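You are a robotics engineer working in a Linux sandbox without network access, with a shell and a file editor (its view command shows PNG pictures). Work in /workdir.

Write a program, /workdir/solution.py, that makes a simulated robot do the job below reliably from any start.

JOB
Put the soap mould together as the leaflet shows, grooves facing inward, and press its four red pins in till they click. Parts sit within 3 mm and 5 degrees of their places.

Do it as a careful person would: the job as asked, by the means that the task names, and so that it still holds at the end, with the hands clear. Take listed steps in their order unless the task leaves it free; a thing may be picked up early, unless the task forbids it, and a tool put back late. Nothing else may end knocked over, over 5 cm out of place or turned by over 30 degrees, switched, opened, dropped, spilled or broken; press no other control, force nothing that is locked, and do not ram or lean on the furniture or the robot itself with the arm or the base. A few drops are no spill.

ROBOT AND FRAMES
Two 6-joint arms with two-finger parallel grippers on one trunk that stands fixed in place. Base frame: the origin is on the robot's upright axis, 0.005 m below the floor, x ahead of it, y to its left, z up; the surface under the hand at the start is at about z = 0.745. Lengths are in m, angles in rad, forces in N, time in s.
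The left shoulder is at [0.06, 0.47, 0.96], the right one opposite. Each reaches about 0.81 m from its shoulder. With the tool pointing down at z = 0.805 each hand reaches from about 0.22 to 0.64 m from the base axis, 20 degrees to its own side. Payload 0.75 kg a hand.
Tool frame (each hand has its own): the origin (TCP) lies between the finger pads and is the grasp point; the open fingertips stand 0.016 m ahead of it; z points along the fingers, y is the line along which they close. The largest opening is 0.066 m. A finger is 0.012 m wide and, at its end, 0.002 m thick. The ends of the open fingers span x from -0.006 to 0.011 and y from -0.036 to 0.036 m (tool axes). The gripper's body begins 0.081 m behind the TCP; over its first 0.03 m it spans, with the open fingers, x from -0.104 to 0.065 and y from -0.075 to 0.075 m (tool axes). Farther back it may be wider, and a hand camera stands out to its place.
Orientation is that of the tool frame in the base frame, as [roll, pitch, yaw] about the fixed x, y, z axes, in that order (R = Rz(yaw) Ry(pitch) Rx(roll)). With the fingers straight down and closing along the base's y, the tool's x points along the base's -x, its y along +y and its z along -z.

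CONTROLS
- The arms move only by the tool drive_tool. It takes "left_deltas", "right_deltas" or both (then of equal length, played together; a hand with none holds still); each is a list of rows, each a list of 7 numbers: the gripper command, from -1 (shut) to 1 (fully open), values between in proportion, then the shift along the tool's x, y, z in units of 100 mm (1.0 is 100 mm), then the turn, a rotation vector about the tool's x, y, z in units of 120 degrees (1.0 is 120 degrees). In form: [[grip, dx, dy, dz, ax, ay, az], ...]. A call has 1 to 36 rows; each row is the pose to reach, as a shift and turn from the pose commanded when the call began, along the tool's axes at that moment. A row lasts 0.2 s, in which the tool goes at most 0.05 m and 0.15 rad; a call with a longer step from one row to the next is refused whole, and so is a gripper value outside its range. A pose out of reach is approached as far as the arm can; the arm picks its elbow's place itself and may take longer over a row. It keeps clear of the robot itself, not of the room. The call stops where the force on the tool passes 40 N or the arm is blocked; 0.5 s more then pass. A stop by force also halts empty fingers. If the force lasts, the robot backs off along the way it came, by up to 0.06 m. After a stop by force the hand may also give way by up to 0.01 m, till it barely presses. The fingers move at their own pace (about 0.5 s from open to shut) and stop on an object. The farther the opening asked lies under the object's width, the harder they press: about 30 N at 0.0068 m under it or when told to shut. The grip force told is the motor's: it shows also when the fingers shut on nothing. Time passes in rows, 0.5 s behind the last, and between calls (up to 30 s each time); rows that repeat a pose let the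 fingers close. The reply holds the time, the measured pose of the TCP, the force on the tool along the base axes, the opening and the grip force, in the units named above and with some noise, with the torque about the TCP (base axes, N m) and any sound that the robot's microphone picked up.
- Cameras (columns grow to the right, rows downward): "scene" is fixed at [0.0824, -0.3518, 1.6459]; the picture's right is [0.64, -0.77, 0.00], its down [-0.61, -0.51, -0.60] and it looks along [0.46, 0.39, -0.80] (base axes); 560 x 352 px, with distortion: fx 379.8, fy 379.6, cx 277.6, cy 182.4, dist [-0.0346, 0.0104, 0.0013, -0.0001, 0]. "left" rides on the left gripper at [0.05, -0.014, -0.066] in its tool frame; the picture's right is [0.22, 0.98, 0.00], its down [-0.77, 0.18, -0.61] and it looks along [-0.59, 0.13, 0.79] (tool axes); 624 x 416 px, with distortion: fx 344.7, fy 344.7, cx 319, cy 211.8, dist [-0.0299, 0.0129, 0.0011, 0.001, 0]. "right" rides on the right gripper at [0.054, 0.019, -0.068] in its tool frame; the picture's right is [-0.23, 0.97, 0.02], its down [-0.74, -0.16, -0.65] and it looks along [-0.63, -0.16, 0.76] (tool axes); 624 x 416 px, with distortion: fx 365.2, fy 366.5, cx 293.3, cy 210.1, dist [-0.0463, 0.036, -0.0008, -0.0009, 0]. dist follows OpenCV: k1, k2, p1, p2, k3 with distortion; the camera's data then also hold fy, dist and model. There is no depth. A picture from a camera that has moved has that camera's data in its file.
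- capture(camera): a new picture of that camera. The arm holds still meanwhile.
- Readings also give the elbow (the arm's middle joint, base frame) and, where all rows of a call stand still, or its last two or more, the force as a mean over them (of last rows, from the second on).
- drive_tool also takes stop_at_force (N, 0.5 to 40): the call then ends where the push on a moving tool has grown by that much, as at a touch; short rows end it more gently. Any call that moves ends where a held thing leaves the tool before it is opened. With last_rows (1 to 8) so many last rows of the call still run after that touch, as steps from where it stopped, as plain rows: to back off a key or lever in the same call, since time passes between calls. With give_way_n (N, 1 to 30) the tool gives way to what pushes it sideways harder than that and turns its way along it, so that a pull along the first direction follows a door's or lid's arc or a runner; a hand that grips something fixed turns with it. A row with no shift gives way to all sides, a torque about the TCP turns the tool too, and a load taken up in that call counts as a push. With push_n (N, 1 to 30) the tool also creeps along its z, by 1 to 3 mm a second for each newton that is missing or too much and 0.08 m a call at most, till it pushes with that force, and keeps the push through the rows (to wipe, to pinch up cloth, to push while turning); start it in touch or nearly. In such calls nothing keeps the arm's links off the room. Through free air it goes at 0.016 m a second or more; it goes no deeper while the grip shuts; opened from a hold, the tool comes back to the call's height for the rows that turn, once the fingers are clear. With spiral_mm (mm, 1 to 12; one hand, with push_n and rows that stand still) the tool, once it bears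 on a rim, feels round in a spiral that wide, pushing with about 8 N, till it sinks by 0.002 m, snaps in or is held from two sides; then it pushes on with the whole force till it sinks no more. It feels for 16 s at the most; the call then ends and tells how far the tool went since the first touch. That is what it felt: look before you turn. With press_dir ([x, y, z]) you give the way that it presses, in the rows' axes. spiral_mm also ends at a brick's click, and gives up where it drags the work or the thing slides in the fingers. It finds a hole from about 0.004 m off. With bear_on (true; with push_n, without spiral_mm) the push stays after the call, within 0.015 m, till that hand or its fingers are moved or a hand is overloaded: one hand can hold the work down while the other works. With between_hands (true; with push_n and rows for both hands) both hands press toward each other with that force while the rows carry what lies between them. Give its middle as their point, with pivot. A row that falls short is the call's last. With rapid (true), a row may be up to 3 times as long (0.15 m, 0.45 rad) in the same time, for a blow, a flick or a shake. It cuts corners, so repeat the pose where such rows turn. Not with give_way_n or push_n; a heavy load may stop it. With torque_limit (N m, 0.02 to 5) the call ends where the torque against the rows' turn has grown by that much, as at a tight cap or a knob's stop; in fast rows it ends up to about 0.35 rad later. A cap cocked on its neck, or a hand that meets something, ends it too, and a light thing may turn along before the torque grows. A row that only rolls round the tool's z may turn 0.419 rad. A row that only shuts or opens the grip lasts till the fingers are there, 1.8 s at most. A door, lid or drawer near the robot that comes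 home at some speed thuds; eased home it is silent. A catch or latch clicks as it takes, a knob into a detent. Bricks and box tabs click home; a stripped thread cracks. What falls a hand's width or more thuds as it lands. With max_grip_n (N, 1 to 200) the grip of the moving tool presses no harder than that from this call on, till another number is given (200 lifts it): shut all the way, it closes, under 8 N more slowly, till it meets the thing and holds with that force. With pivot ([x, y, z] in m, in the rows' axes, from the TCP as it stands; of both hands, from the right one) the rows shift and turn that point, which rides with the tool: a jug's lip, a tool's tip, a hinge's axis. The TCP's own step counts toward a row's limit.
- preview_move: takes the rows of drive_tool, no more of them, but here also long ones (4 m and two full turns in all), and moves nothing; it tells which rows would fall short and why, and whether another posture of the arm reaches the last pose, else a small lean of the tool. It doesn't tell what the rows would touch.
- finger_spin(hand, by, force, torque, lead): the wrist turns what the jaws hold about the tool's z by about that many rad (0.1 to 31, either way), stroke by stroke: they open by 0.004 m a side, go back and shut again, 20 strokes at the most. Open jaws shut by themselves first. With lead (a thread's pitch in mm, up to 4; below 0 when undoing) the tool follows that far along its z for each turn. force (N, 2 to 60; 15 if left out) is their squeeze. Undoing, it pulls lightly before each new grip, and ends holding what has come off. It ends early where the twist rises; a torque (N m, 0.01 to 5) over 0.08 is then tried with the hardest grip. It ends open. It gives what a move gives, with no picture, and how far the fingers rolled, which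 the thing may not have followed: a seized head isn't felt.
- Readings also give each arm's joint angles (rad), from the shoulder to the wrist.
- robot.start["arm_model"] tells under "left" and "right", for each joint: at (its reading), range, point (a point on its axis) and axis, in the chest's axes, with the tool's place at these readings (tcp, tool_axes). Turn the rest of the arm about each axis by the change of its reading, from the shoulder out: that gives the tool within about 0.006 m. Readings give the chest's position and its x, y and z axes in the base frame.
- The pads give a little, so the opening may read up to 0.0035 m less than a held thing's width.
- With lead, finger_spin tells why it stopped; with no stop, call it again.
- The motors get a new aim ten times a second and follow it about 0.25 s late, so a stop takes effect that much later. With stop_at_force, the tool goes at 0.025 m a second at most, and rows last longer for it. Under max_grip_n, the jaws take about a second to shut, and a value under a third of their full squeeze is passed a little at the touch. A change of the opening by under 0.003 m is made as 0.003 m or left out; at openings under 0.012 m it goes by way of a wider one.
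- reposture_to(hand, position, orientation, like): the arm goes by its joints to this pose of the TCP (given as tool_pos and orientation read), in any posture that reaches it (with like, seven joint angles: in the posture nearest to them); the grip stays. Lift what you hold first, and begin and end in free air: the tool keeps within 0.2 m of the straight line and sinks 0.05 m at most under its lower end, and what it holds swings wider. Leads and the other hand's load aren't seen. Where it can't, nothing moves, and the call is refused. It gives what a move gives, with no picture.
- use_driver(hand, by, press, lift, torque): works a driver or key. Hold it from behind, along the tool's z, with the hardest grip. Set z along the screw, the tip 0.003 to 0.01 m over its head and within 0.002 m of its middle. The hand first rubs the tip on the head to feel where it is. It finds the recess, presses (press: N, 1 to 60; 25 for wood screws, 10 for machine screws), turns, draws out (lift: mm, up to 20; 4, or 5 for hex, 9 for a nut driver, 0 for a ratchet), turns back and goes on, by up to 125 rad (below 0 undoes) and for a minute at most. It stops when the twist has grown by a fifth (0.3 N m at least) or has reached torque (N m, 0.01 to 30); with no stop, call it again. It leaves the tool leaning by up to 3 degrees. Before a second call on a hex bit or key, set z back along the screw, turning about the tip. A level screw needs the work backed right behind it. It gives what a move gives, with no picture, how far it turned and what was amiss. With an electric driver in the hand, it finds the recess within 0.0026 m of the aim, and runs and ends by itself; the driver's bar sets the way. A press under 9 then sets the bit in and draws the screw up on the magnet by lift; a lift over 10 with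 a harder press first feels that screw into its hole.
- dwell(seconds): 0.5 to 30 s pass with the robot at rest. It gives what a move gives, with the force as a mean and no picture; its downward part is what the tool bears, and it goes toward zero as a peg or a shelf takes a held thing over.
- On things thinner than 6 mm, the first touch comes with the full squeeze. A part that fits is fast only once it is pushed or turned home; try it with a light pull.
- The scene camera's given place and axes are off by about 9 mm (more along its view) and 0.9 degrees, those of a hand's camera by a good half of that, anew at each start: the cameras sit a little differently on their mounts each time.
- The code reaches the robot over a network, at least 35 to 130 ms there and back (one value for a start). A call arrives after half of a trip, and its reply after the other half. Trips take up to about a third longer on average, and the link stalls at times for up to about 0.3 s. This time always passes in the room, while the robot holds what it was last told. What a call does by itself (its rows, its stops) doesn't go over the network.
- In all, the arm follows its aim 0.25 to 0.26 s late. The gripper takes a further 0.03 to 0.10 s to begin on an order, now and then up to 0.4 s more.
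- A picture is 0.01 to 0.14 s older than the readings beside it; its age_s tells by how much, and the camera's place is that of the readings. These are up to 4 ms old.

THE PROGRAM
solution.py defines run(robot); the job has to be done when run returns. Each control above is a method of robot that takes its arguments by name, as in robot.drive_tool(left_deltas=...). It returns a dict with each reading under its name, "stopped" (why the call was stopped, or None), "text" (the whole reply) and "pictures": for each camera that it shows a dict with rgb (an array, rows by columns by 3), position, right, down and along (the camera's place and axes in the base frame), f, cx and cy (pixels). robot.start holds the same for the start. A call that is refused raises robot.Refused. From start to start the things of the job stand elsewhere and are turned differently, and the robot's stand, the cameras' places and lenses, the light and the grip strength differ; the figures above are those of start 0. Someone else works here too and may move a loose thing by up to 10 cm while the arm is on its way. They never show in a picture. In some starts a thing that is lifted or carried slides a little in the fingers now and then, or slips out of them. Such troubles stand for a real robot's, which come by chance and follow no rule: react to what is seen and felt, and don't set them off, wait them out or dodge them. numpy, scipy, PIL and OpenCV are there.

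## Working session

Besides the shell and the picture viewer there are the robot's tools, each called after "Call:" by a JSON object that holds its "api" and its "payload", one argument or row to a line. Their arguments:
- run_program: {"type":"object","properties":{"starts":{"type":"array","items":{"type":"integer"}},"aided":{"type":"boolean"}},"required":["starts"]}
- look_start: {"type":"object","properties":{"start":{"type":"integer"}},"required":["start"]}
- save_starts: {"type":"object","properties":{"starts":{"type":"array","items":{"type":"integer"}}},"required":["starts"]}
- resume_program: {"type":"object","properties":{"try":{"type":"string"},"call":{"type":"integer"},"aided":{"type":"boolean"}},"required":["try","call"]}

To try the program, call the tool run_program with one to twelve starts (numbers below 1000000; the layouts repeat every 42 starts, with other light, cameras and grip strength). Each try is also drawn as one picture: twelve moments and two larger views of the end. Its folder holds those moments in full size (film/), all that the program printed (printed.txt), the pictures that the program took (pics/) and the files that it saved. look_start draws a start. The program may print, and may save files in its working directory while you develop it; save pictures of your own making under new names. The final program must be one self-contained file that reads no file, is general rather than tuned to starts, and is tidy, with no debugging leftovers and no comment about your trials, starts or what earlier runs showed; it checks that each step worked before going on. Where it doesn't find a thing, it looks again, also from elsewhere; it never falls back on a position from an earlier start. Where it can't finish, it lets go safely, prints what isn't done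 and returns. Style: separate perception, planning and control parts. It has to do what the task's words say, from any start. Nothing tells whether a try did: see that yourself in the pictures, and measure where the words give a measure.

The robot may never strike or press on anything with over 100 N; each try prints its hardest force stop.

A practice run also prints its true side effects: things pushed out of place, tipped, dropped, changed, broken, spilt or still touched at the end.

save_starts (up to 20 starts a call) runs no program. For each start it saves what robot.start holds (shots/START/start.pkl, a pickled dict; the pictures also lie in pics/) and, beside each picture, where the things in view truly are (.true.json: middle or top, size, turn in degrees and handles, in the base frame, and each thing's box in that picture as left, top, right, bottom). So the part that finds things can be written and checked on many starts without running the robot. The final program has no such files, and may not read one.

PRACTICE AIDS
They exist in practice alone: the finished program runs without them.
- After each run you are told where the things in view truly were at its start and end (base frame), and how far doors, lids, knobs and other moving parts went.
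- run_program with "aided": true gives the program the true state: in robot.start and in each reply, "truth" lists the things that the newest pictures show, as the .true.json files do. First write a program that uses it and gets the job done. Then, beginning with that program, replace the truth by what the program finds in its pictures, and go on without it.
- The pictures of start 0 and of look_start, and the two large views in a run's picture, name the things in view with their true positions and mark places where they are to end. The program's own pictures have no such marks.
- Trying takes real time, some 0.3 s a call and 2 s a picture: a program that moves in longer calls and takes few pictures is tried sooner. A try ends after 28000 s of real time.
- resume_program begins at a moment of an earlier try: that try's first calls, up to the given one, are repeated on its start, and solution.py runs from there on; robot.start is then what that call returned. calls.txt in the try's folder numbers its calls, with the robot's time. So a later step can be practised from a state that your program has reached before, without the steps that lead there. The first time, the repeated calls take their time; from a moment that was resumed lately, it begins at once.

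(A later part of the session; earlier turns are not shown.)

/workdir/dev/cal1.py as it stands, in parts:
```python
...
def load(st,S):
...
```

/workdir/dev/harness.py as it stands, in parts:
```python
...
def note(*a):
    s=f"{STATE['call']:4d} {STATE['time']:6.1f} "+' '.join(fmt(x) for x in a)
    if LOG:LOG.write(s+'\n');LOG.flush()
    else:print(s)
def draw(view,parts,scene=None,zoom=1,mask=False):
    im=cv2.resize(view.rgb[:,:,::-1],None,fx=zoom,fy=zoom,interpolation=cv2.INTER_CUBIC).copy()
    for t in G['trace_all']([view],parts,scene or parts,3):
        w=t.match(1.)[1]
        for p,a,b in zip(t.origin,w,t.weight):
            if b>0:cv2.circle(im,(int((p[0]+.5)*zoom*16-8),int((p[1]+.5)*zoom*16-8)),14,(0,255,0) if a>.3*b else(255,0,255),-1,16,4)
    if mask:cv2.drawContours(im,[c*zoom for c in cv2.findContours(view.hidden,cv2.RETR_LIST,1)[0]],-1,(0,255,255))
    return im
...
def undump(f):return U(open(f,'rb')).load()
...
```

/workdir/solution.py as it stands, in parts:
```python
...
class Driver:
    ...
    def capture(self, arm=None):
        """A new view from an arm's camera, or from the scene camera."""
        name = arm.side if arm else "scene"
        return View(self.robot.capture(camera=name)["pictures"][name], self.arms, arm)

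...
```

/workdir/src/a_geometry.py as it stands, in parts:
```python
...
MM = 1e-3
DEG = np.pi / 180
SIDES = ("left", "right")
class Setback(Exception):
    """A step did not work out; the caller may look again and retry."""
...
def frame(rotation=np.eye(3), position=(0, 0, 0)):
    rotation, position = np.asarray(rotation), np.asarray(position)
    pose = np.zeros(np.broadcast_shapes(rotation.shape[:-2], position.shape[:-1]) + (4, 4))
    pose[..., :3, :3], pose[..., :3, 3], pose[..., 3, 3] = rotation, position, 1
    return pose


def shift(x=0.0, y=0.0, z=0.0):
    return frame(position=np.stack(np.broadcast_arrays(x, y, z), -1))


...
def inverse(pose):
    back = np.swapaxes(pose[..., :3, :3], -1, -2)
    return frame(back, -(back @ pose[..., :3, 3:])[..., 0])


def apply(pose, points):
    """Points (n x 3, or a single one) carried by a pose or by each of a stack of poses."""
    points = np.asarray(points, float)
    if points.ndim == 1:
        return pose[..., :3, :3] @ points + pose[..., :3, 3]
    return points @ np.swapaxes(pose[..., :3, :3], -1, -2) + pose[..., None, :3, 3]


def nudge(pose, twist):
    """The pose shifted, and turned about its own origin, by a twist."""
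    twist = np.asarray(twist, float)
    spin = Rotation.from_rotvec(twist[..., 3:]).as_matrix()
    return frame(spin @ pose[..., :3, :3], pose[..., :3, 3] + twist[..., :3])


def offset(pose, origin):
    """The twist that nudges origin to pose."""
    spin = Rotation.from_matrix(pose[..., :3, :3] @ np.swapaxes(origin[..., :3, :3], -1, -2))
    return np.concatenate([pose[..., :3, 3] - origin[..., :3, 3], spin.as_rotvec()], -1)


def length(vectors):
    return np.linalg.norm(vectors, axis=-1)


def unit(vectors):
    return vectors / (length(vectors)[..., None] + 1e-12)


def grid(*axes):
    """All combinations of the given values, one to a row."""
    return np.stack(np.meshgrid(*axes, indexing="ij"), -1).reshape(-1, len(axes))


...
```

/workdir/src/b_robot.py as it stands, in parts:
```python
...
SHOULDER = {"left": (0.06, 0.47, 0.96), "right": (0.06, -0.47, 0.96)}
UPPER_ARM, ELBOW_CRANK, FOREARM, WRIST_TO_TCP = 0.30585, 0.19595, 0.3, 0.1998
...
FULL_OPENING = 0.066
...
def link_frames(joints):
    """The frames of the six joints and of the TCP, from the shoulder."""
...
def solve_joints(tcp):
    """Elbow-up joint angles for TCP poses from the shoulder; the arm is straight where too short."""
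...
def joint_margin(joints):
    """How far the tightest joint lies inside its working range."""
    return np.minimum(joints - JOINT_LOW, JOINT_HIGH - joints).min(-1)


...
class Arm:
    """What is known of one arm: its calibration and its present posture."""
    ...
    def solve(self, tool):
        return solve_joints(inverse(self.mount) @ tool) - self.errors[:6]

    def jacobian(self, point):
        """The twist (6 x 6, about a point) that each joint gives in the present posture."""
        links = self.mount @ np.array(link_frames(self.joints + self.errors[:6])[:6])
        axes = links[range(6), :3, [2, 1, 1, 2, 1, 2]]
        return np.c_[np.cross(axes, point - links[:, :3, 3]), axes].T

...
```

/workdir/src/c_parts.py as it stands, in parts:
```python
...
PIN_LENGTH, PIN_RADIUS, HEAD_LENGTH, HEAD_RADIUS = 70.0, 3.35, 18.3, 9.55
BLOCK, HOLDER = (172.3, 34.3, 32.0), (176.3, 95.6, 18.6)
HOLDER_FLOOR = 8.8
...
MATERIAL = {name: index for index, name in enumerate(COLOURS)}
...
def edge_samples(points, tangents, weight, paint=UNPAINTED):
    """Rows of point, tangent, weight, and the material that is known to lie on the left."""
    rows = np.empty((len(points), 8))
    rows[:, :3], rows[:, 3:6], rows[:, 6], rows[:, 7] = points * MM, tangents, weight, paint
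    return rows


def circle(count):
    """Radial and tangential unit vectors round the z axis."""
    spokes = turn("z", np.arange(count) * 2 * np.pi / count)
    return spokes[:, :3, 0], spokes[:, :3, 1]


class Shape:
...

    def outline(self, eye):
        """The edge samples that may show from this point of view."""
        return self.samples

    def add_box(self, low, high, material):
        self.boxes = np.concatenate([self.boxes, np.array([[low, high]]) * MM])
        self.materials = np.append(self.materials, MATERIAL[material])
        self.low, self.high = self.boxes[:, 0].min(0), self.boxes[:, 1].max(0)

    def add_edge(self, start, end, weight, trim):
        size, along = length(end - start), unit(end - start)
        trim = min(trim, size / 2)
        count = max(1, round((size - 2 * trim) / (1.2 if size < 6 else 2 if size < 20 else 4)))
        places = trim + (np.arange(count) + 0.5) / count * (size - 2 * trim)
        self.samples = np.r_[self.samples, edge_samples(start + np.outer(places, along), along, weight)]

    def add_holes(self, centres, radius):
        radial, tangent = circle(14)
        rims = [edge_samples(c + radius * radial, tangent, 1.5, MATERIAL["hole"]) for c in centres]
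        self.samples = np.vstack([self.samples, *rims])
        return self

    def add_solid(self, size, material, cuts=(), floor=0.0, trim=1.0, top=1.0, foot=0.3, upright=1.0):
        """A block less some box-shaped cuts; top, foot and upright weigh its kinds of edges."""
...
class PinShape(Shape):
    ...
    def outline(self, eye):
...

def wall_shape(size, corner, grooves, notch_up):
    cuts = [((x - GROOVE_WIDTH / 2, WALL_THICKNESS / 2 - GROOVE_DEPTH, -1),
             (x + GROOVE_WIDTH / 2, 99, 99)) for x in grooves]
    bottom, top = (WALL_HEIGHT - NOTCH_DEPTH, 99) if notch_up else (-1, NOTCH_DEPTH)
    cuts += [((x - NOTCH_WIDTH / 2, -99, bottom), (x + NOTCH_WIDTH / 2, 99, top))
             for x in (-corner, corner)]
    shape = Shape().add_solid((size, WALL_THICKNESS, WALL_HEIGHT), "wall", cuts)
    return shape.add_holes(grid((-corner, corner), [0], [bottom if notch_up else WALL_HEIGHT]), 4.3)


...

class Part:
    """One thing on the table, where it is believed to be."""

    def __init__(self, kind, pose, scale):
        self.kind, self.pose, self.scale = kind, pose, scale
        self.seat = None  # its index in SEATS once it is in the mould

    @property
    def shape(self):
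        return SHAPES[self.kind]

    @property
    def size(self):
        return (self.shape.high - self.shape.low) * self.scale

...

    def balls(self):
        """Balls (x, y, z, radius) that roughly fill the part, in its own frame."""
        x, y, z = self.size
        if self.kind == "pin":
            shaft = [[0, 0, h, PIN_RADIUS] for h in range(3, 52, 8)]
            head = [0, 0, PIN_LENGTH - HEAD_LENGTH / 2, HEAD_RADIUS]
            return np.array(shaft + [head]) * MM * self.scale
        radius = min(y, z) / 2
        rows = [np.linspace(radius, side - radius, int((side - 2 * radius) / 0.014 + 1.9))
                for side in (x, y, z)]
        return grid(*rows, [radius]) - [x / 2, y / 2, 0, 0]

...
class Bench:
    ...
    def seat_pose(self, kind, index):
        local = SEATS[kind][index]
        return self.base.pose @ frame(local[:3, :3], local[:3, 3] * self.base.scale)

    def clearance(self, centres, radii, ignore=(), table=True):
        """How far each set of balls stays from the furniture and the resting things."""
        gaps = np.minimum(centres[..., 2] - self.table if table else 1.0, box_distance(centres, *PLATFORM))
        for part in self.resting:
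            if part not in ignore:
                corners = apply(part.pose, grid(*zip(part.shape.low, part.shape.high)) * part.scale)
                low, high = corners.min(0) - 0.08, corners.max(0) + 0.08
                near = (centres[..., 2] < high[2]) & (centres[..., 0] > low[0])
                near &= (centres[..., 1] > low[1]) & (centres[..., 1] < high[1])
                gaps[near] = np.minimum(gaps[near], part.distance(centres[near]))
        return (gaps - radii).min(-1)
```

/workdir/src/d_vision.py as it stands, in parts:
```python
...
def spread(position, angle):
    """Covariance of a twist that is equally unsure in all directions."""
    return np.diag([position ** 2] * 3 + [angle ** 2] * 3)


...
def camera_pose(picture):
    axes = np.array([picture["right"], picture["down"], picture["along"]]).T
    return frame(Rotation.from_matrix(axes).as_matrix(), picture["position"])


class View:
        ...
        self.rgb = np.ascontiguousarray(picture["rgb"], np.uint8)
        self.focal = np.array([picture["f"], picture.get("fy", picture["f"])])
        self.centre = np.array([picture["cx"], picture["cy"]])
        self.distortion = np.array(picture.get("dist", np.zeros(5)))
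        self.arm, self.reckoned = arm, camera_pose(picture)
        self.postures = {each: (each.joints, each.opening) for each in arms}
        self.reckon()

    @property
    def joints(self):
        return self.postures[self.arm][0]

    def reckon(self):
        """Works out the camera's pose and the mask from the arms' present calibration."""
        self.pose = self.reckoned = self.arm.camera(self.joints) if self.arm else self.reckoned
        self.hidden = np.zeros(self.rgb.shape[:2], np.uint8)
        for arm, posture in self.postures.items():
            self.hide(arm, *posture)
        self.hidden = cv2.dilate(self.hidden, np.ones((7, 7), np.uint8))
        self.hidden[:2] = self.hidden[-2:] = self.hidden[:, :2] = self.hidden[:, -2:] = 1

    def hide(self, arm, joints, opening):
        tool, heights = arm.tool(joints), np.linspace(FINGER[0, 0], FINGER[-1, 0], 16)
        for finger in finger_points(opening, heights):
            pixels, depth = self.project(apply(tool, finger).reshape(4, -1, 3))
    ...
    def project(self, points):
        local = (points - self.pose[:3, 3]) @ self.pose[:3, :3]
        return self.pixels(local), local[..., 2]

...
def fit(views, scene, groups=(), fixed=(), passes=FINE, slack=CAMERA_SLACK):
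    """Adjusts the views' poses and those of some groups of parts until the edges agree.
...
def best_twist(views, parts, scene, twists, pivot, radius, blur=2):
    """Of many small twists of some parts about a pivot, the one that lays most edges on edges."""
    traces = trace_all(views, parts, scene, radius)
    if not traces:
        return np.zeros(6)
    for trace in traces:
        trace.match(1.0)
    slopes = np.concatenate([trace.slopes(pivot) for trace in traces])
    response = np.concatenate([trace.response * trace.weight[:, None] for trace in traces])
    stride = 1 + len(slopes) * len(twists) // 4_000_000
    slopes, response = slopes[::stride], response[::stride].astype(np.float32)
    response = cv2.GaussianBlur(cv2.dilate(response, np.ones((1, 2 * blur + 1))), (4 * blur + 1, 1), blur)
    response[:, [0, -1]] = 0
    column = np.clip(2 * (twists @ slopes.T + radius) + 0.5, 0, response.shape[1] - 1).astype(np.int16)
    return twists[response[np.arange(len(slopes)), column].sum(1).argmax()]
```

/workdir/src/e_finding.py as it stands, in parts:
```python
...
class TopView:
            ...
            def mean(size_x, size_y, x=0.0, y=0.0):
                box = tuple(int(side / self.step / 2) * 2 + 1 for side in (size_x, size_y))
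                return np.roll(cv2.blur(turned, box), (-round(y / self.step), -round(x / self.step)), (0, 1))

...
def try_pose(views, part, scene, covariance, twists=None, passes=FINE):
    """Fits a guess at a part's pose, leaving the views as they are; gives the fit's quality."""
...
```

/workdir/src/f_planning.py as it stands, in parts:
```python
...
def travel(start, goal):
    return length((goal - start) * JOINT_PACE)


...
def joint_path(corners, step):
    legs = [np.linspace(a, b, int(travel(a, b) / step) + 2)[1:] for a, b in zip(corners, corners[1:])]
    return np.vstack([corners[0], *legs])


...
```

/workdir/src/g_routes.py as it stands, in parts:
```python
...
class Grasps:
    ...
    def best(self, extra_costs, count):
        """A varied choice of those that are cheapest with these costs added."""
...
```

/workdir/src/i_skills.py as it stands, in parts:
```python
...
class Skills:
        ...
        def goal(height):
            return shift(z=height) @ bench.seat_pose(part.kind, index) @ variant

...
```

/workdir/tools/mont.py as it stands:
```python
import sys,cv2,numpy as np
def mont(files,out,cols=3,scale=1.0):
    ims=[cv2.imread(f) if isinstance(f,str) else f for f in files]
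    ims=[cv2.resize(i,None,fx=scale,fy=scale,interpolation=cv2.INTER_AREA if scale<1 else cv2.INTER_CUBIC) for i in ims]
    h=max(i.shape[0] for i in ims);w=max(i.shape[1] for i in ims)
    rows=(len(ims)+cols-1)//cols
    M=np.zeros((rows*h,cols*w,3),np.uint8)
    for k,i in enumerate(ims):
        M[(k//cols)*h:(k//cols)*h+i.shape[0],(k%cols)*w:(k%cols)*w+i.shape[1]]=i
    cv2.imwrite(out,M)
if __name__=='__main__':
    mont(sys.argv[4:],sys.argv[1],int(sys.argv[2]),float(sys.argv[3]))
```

View /workdir/tmp/a.png

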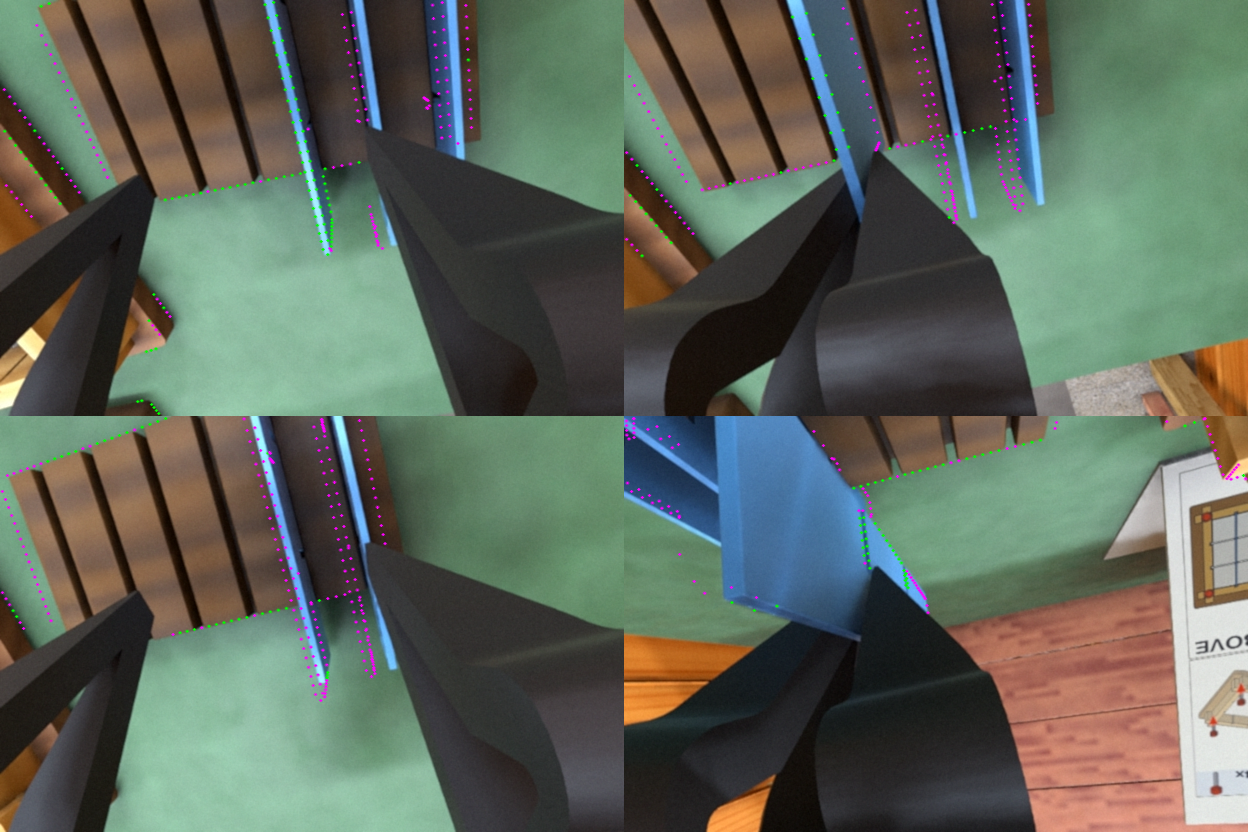

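```bash
cd /workdir; cat > src/h_driver.py <<'E'
# ==================================================================================================
# Control: driving the soft arms. A joint moves only once its command leads it by more than its
# friction; the force readings tell how much of that friction it bears.
# ==================================================================================================

ROW_SHIFT, ROW_TURN = 0.1, 120 * DEG  # the units of drive_tool
FREE_PACE, LOADED_PACE, SLOW_PACE = (0.042, 0.13), (0.036, 0.12), (0.012, 0.06)  # most in one row
JOINT_GRAIN = np.array([0.6, 0.8, 1.2, 1.5, 1.5, 1.5]) * 1e-3  # the least motion that shows
SAG = np.array([0, -10, 5, 2, -5, 0]) * 1e-3  # the lead that bears the arm's weight
STICTION = np.array([4.6, 36, 4.6, 2.5, 1.2, 2.5]) * 1e-3  # the shoulder's is per metre of reach
STIFFNESS = np.array([130, 300, 280, 60, 60, 40])  # N m per rad
EASE = np.array([0.6, 0.85, 0.4, 0, 0, 0])  # the share of its friction that an idle joint may bear
DRAG_DOWN, DRAG_UP, WALL_WEIGHT = 2.3, 4.1, 0.7  # N, as they show at the wrist


def read_joints(reading, side):
    tcp = frame(Rotation.from_euler("xyz", reading[f"{side}_orientation"]).as_matrix(),
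                np.subtract(reading[f"{side}_tool_pos"], SHOULDER[side]))
    return solve_joints(tcp)


def lead(joints, share):
    """By how much the command leads the joints when they bear these shares of their friction."""
    reach = length(link_frames(joints)[3][:2, 3])
    return SAG + share * STICTION * [1, reach, 1, 1, 1, 1]


class Driver:
    """Turns joint paths into rows for drive_tool, and keeps the arms' models up to date."""

    def __init__(self, robot):
        self.robot, self.arms = robot, []
        for side in SIDES:
            tool = shift(*SHOULDER[side]) @ link_frames(read_joints(robot.start, side))[-1]
            picture = robot.capture(camera=side)["pictures"][side]
            self.arms.append(Arm(side, inverse(tool) @ camera_pose(picture), picture))
        self.strain, self.push, self.clicks = {}, {}, 0
        self.take_in(robot.start)
        self.command = {arm: arm.joints for arm in self.arms}
        self.jaws = {arm: FULL_OPENING for arm in self.arms}

    def take_in(self, reading):
        self.reading = {key: value for key, value in reading.items() if key != "pictures"}  #DBG
        self.clicks += "click" in reading.get("text", "").lower()
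        for arm in self.arms:
            arm.joints, arm.opening = read_joints(reading, arm.side), reading[f"{arm.side}_opening"]
            wrist = apply(arm.tool(), [0, 0, -WRIST_TO_TCP])
            wrench = np.r_[reading[f"{arm.side}_ft_force"], reading[f"{arm.side}_wrist_torque"]]
            torques = -arm.jacobian(wrist).T @ wrench
            self.push[arm] = torques[1] / length(wrist[:2] - arm.mount[:2, 3]) - DRAG_DOWN
            self.strain[arm] = torques / [0.15, 1, 0.8, 0.08, 0.08, 0.08]
            self.strain[arm][1] = 1 + 2 * self.push[arm] / (DRAG_DOWN + DRAG_UP)
            if arm.load:
                arm.load.pose = arm.tool() @ arm.hold
                self.push[arm] += WALL_WEIGHT * ("wall" in arm.load.kind)

    def send(self, arm, commands):
        """Plays joint commands, one to a row; tells whether all of them ran."""
        start, stopped = arm.joints, False
        for first in range(0, len(commands), 36):
            batch = np.array(commands[first:first + 36])
            moves = inverse(link_frames(self.command[arm])[-1]) @ link_frames(batch)[-1]
            rows = offset(moves, np.eye(4)) / np.repeat([ROW_SHIFT, ROW_TURN], 3)
            grip = np.full(len(rows), np.clip(2 * self.jaws[arm] / FULL_OPENING - 1, -1, 1))
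            reply = self.robot.drive_tool(**{f"{arm.side}_deltas": np.c_[grip, rows].tolist()})
            self.take_in(reply)
            self.command[arm], stopped = batch[-1], bool(reply["stopped"])
            if stopped:
                break
        if stopped or self.push[arm] < 1.5:
            self.correct_command(arm, arm.joints[0] - start[0], 1.0 if stopped else 0.6)
        return not stopped

    def correct_command(self, arm, waist_motion, gain):
        """The motors' aim drifts, so the record of it is drawn toward what the readings imply."""
        share = np.clip(self.strain[arm], [-1, -1.8, -1.5, -1, -1, -1], 1.1)
        share[0] = np.clip((self.command[arm] - arm.joints - SAG)[0] / STICTION[0], -1, 1)
        if abs(waist_motion) > 2 * JOINT_GRAIN[0]:
            share[0] = np.sign(waist_motion)
        implied = arm.joints + lead(arm.joints, share)
        self.command[arm] = self.command[arm] + gain * (implied - self.command[arm])

    @staticmethod
    def rows(commands, pace, fewest=1):
        """Thins a path of joint commands out to as few rows as the pace allows."""
        commands = joint_path(commands, 0.008 / fewest)
        poses = link_frames(commands)[-1]
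        steps = offset(poses[1:], poses[:-1])
        time = np.r_[0, np.cumsum(np.maximum(length(steps[:, :3]) / pace[0], length(steps[:, 3:]) / pace[1]))]
        count = max(int(time[-1]) + 1, fewest)
        return [*commands[np.searchsorted(time, np.arange(1, count) * time[-1] / count)], commands[-1]]

    def transit(self, arm, way):
        rows = self.rows([self.command[arm], *way[1:] + SAG], LOADED_PACE if arm.load else FREE_PACE)
        if not self.send(arm, rows + rows[-1:]) or travel(arm.joints, way[-1]) > 0.25:
            raise Setback(f"the {arm.side} arm was stopped on its way")

    def glide(self, arm, goal, pace=SLOW_PACE, wiggle=0.0):
        """Takes the tool along a straight line; with a wiggle slowly, the wrist swaying by that angle."""
        twist = offset(goal, arm.tool())
        count = int(max(length(twist[:3]) / 0.002, length(twist[3:]) / 0.01)) + 2
        path = arm.solve(nudge(arm.tool(), np.linspace(0, twist, count)[1:]))
        if joint_margin(path).min() < min(joint_margin(arm.joints) - 0.02, -0.08):
            raise Setback(f"the {arm.side} arm cannot reach that far")
        commands, reached = [self.command[arm]], arm.joints
        for joints in path:
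            moving = np.abs(joints - reached) > JOINT_GRAIN
            commands.append(np.where(moving, joints + lead(joints, np.sign(joints - reached)), commands[-1]))
            reached = np.where(moving, joints, reached)
        rows = self.rows(commands[1:], pace, 28 if wiggle else 1) if count > 2 else []
        if wiggle and rows:
            phase = np.arange(1, len(rows) + 1)[:, None]
            sway = wiggle * np.sin(phase * [1.05, 0.8, 0.5]) * np.minimum((len(rows) - phase) / 4, 1)
            wrist = np.linalg.solve(arm.jacobian(np.zeros(3))[3:, 3:], sway.T).T
            rows = list(rows + np.c_[np.zeros_like(wrist), wrist])
        return self.send(arm, self.rows(commands[:2], FREE_PACE) + rows)

    def trim(self, arm, points, misses, weights):
        """Makes up small misses of points that ride with the tool, by those joints that do it best.

        Each joint that is moved, and more so one that is reversed, adds an error of its own.
        """
        start, options = arm.joints, []
        slopes = np.vstack([weight @ arm.jacobian(point)[:3] for point, weight in zip(points, weights)])
        wanted = np.concatenate([weight @ miss for miss, weight in zip(misses, weights)])
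        present, width = self.command[arm] - start - SAG, lead(start, 1) - SAG
        for used in grid(*[(0, 1)] * 6):
            columns = slopes * used
            change = np.linalg.solve(columns.T @ columns + np.eye(6) / 0.1 ** 2, columns.T @ wanted)
            scatter = JOINT_GRAIN ** 2 + 1.5e-4 * np.abs(np.sign(change) * width - present)
            options.append((np.sum((columns @ change - wanted) ** 2) + (columns ** 2 @ scatter).sum(), change))
        change = min(options, key=lambda option: option[0])[1]
        at_ease = np.clip(present, -EASE * width, EASE * width)
        command = start + SAG + np.where(change != 0, change + np.sign(change) * width, at_ease)
        self.send(arm, self.rows([self.command[arm], command], FREE_PACE))
        note("   trim", change * 1e3, (arm.joints - start) * 1e3, self.push[arm])  #DBG

    def settle(self, arm, goal, marks, tolerances, riding=np.eye(4), tries=5):
        """Trims a frame that rides with the tool to a goal, till its marks are within tolerances."""
        weights = goal[:3, :3].T / np.array(tolerances)[..., None]
        for attempt in range(tries + 1):
            points = apply(arm.tool() @ riding, marks)
            misses = apply(goal, marks) - points
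            note("  settle", misses[:2] @ goal[:3, :3] / MM)  #DBG
            if np.abs(weights @ misses[..., None]).max() < 1 + 0.1 * attempt:
                return True
            if attempt == tries or self.push[arm] > 2.5:
                return False
            self.trim(arm, points, misses, weights)

    def press(self, arm, point, force):
        """Leans a point that rides with the tool straight down, with about this force."""
        bend = -force * arm.jacobian(point)[2] / STIFFNESS
        command = arm.joints + bend + lead(arm.joints, np.clip(bend / 0.005, -1, 1))
        rows = self.rows([self.command[arm], command], (0.004, 0.02))
        return self.send(arm, rows + rows[-1:])

    def set_jaws(self, arm, opening, rows=2):
        self.jaws[arm] = opening
        self.send(arm, [self.command[arm]] * rows)
E
python - <<'E'
import re
p='/workdir/src/c_parts.py';s=open(p).read()
a=s.index("    def outline(self, eye):\n        eye, neck");b=s.index("def wall_shape")
s=s[:a]+'''    def outline(self, eye):
        eye, neck, up = eye / MM, PIN_LENGTH - HEAD_LENGTH, np.array([0, 0, 1.0])
        facing, rows = unit(eye * [1, 1, 0]), []
        for sign in (-1, 1):
            aside = sign * np.cross(up, facing)
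            shaft = PIN_RADIUS * aside + np.outer(np.arange(6, neck - 1, 1.5), up)
            to_head, rays = (neck + HEAD_LENGTH / 2) * up - shaft, unit(eye - shaft)
            clear = length(np.cross(to_head, rays)) > 1.3 * HEAD_RADIUS
            rows.append(edge_samples(shaft[clear], sign * up, 0.7, MATERIAL["steel"]))
            flank = HEAD_RADIUS * aside + np.outer(np.arange(neck + 2, PIN_LENGTH - 3.5, 1.2), up)
            rows.append(edge_samples(flank, sign * up, 1.0, MATERIAL["red"]))
        radial, tangent = circle(40)
        for radius, height, *slopes in HEAD_RIMS:
            rim = radius * radial + height * up
            lower, upper = (((np.cos(slope) * radial + np.sin(slope) * up) * (eye - rim)).sum(1) > 0
                            for slope in np.radians(slopes))
            shows = (lower != upper) & ((height > neck + 2) | (np.abs(radial @ facing) < 0.9))
            way = np.where(upper, 1, -1)[shows, None]
            rows.append(edge_samples(rim[shows], way * tangent[shows], 1.0, MATERIAL["red"]))
        return np.vstack(rows)


'''+s[b:]
s=s.replace("BLOCK, HOLDER = (","HEAD_RIMS = ((9.2, 52.0, -90, 0), (9.55, 67.0, 0, 45), (6.6, 70.0, 45, 90))  # radius, z, facing below, above\nBLOCK, HOLDER = (")
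s=s.replace('''

class Part:
''','''# The kinds of parts into which each kind has to fit.
MATES = {"long wall": (), "short wall": ("long wall",), "pin": ("short wall",),
         "long divider": ("short wall",), "short divider": ("long wall", "long divider")}


class Part:
''')
s=s.replace('''    def clearance(self, centres''','''    def berth(self, kind, index):
        """A seat's pose, moved with the parts that are there already and that it has to fit into."""
        seat, crossings, strays = self.seat_pose(kind, index), [], []
        for mate in self.mould:
            if mate.kind in MATES[kind]:
                home = self.seat_pose(mate.kind, mate.seat)
                along, across, _ = apply(inverse(home), seat[:3, 3])
                if kind != "pin" or abs(across) < 0.01:
                    crossing = [along, 0, 0.8 * mate.size[2]]
                    crossings.append((apply(home, crossing) - seat[:3, 3]) * [1, 1, 0])
                    strays.append(apply(mate.pose, crossing) - apply(home, crossing))
        if not strays:
            return seat
        yaw = np.cross(crossings, strays)[:, 2].sum() / (np.square(crossings).sum() + 1e-4)
        return nudge(seat, np.r_[np.mean(strays, 0)[:2], 0, 0, 0, yaw])

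    def clearance(self, centres''')
s=s.replace('''    def balls(self):
        """Balls (x, y, z, radius) that roughly''','''    @property
    def marks(self):
        """The points, in its own frame, by which its place is judged: the leading ones, then its top."""
        x, _, z = self.size
        ends = [[0, 0, 0]] if self.kind == "pin" else [[-x / 2, 0, 0], [x / 2, 0, 0]]
        return np.array(ends + [[0, 0, z]])

    def balls(self):
        """Balls (x, y, z, radius) that roughly''')
open(p,'w').write(s)

p='/workdir/src/d_vision.py';s=open(p).read()
s=s.replace('''    return twists[response[np.arange(len(slopes)), column].sum(1).argmax()]''','''    modesty = 1 - 0.08 * length(twists / (np.abs(twists).max(0) + 1e-3))
    return twists[(response[np.arange(len(slopes)), column].sum(1) * modesty).argmax()]''')
open(p,'w').write(s)
E
export OPENBLAS_NUM_THREADS=1; cat > dev/t1.py <<'E'
from load import *
ims=[]
for d,c,i in ((0,294,0),(0,307,0),(0,382,0),(0,394,0),(0,394,1),(0,343,0)):
    views,part,parts=undump(glob.glob(f'runs/012_start{d}/k_{c:04d}_*')[0]);b=part.pose
    print(c,try_pose(views,part,parts,spread(.002,.03)),offset(part.pose,b)*1e3);v=views[i];z=4
    x,y=v.project(apply(part.pose,[0,0,.055]))[0].astype(int)
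    im=draw(v,[part],parts,z);x=np.clip(x*z-208,0,624*z-416);y=np.clip(y*z-208,0,416*z-416);ims.append(im[y:y+416,x:x+416])
mont(ims,'tmp/a.png',3,1.0)
E
python dev/t1.py
```

```text
294 0.5514946747134928 [ 0.09  0.55 -0.42  3.82 -4.06  1.6 ]
307 0.5064613771628752 [  0.52  -0.23   0.28  -5.32 -13.83  -0.48]
382 0.7179114501390763 [ 0.37  0.97  0.08 14.82 -4.22  1.82]
394 0.5753773362003026 [ 0.18 -0.35  0.39 -3.2   0.08 -0.21]
394 0.5753773362003026 [ 0.18 -0.35  0.39 -3.2   0.08 -0.21]
343 0.60612226645592 [ 0.57 -0.39  0.42  1.14 -2.   -2.83]
```

View /workdir/tmp/a.png

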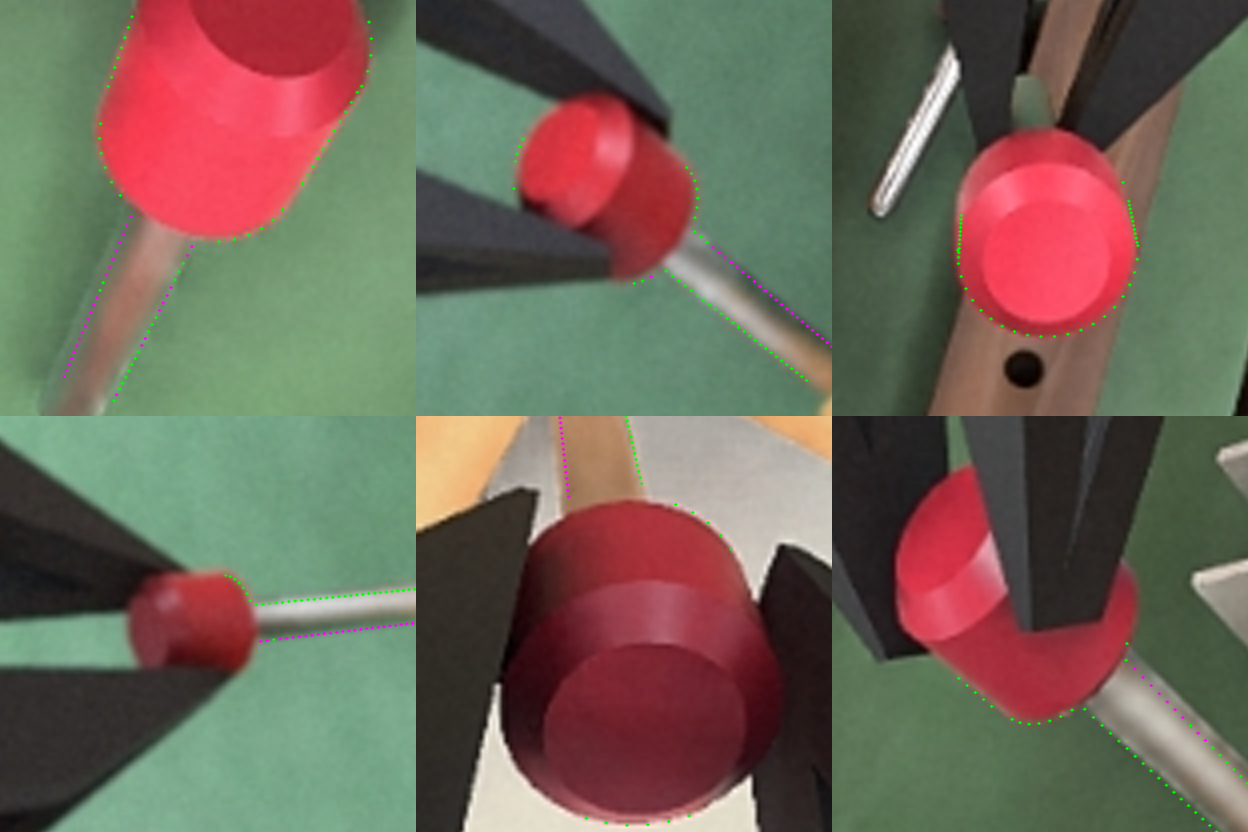

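```bash
cd /workdir && ls -la . src dev tools runs | head -120 && wc -l src/*
```

```text
.:
total 140
drwxr-xr-x 10 agent agent  4096 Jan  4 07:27 .
drwxr-xr-x 22 root  root   4096 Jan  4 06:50 ..
drwxr-xr-x  3 agent agent  4096 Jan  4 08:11 dev
drwxr-xr-x  2 agent agent  4096 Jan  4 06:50 pics
drwxr-xr-x 22 agent agent  4096 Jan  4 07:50 runs
drwxr-xr-x 22 agent agent  4096 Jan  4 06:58 shots
-rw-r--r--  1 agent agent 95832 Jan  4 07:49 solution.py
drwxr-xr-x  2 agent agent  4096 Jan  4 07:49 src
drwxr-xr-x  3 agent agent  4096 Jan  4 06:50 start0
drwxr-xr-x  2 agent agent  4096 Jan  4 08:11 tmp
drwxr-xr-x  2 agent agent  4096 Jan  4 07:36 tools

dev:
total 120
drwxr-xr-x  3 agent agent  4096 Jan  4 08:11 .
drwxr-xr-x 10 agent agent  4096 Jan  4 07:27 ..
drwxr-xr-x  2 agent agent  4096 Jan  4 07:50 __pycache__
-rw-r--r--  1 agent agent  1471 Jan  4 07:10 cal1.py
-rw-r--r--  1 agent agent  4050 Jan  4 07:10 cal2.py
-rw-r--r--  1 agent agent  2020 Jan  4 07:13 cal3.py
-rw-r--r--  1 agent agent  1221 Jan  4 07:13 cal4.py
-rw-r--r--  1 agent agent  1406 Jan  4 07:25 grip1.py
-rw-r--r--  1 agent agent  3854 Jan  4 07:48 harness.py
-rw-r--r--  1 agent agent  4235 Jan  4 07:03 kin.py
-rw-r--r--  1 agent agent  1452 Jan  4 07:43 load.py
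-rw-r--r--  1 agent agent   604 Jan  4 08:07 show.py
-rw-r--r--  1 agent agent  1113 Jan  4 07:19 step1.py
-rw-r--r--  1 agent agent  1425 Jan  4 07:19 step2.py
-rw-r--r--  1 agent agent  1473 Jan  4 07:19 step3.py
-rw-r--r--  1 agent agent   630 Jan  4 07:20 step4.py
-rw-r--r--  1 agent agent   500 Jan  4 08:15 t1.py
-rw-r--r--  1 agent agent  1569 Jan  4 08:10 t2.py
-rw-r--r--  1 agent agent   790 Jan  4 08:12 t3.py
-rw-r--r--  1 agent agent   942 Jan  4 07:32 t_cal.py
-rw-r--r--  1 agent agent  1068 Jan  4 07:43 t_col.py
-rw-r--r--  1 agent agent  1581 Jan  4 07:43 t_find.py
-rw-r--r--  1 agent agent  1322 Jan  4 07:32 t_mask.py
-rw-r--r--  1 agent agent   863 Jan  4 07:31 t_ortho.py
-rw-r--r--  1 agent agent   885 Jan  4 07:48 t_route.py
-rw-r--r--  1 agent agent   955 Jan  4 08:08 tr.py
-rw-r--r--  1 agent agent 10355 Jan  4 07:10 vis.py

runs:
total 96
drwxr-xr-x 22 agent agent  4096 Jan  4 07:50 .
drwxr-xr-x 10 agent agent  4096 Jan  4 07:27 ..
drwxr-xr-x  4 agent agent  4096 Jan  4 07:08 004_start0
drwxr-xr-x  4 agent agent  4096 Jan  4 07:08 004_start12
drwxr-xr-x  4 agent agent  4096 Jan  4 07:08 004_start2
drwxr-xr-x  4 agent agent  4096 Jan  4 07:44 010_start0
drwxr-xr-x  4 agent agent  4096 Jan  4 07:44 010_start1
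drwxr-xr-x  4 agent agent  4096 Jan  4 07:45 011_start10
drwxr-xr-x  4 agent agent  4096 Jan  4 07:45 011_start11
drwxr-xr-x  4 agent agent  4096 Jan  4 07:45 011_start13
drwxr-xr-x  4 agent agent  4096 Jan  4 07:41 011_start14
drwxr-xr-x  4 agent agent  4096 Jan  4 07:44 011_start16
drwxr-xr-x  4 agent agent  4096 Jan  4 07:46 011_start18
drwxr-xr-x  4 agent agent  4096 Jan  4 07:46 011_start2
drwxr-xr-x  4 agent agent  4096 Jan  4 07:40 011_start3
drwxr-xr-x  4 agent agent  4096 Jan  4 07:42 011_start5
drwxr-xr-x  4 agent agent  4096 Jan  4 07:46 011_start6
drwxr-xr-x  4 agent agent  4096 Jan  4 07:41 011_start7
drwxr-xr-x  4 agent agent  4096 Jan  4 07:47 011_start9
drwxr-xr-x  4 agent agent 12288 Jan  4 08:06 012_start0
drwxr-xr-x  4 agent agent  4096 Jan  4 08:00 012_start12
drwxr-xr-x  4 agent agent  4096 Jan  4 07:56 012_start7

src:
total 120
drwxr-xr-x  2 agent agent  4096 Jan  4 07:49 .
drwxr-xr-x 10 agent agent  4096 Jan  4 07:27 ..
-rw-r--r--  1 agent agent  4120 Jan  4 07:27 a_geometry.py
-rw-r--r--  1 agent agent  6534 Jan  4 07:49 b_robot.py
-rw-r--r--  1 agent agent 13903 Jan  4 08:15 c_parts.py
-rw-r--r--  1 agent agent 15265 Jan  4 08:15 d_vision.py
-rw-r--r--  1 agent agent 14806 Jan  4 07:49 e_finding.py
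-rw-r--r--  1 agent agent  7915 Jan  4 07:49 f_planning.py
-rw-r--r--  1 agent agent 12103 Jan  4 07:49 g_routes.py
-rw-r--r--  1 agent agent  9369 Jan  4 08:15 h_driver.py
-rw-r--r--  1 agent agent 10270 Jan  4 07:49 i_skills.py
-rw-r--r--  1 agent agent  3642 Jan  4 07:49 j_job.py

tools:
total 28
drwxr-xr-x  2 agent agent 4096 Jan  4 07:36 .
drwxr-xr-x 10 agent agent 4096 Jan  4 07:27 ..
-rw-r--r--  1 agent agent  693 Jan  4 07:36 build.py
-rw-r--r--  1 agent agent 1795 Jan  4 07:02 layout.py
-rw-r--r--  1 agent agent  626 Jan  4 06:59 mont.py
-rw-r--r--  1 agent agent  873 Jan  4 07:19 plot.py
-rw-r--r--  1 agent agent  391 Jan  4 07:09 sheet.py
  112 src/a_geometry.py
  122 src/b_robot.py
  280 src/c_parts.py
  288 src/d_vision.py
  282 src/e_finding.py
  140 src/f_planning.py
  222 src/g_routes.py
  160 src/h_driver.py
  191 src/i_skills.py
   84 src/j_job.py
 1881 total
```

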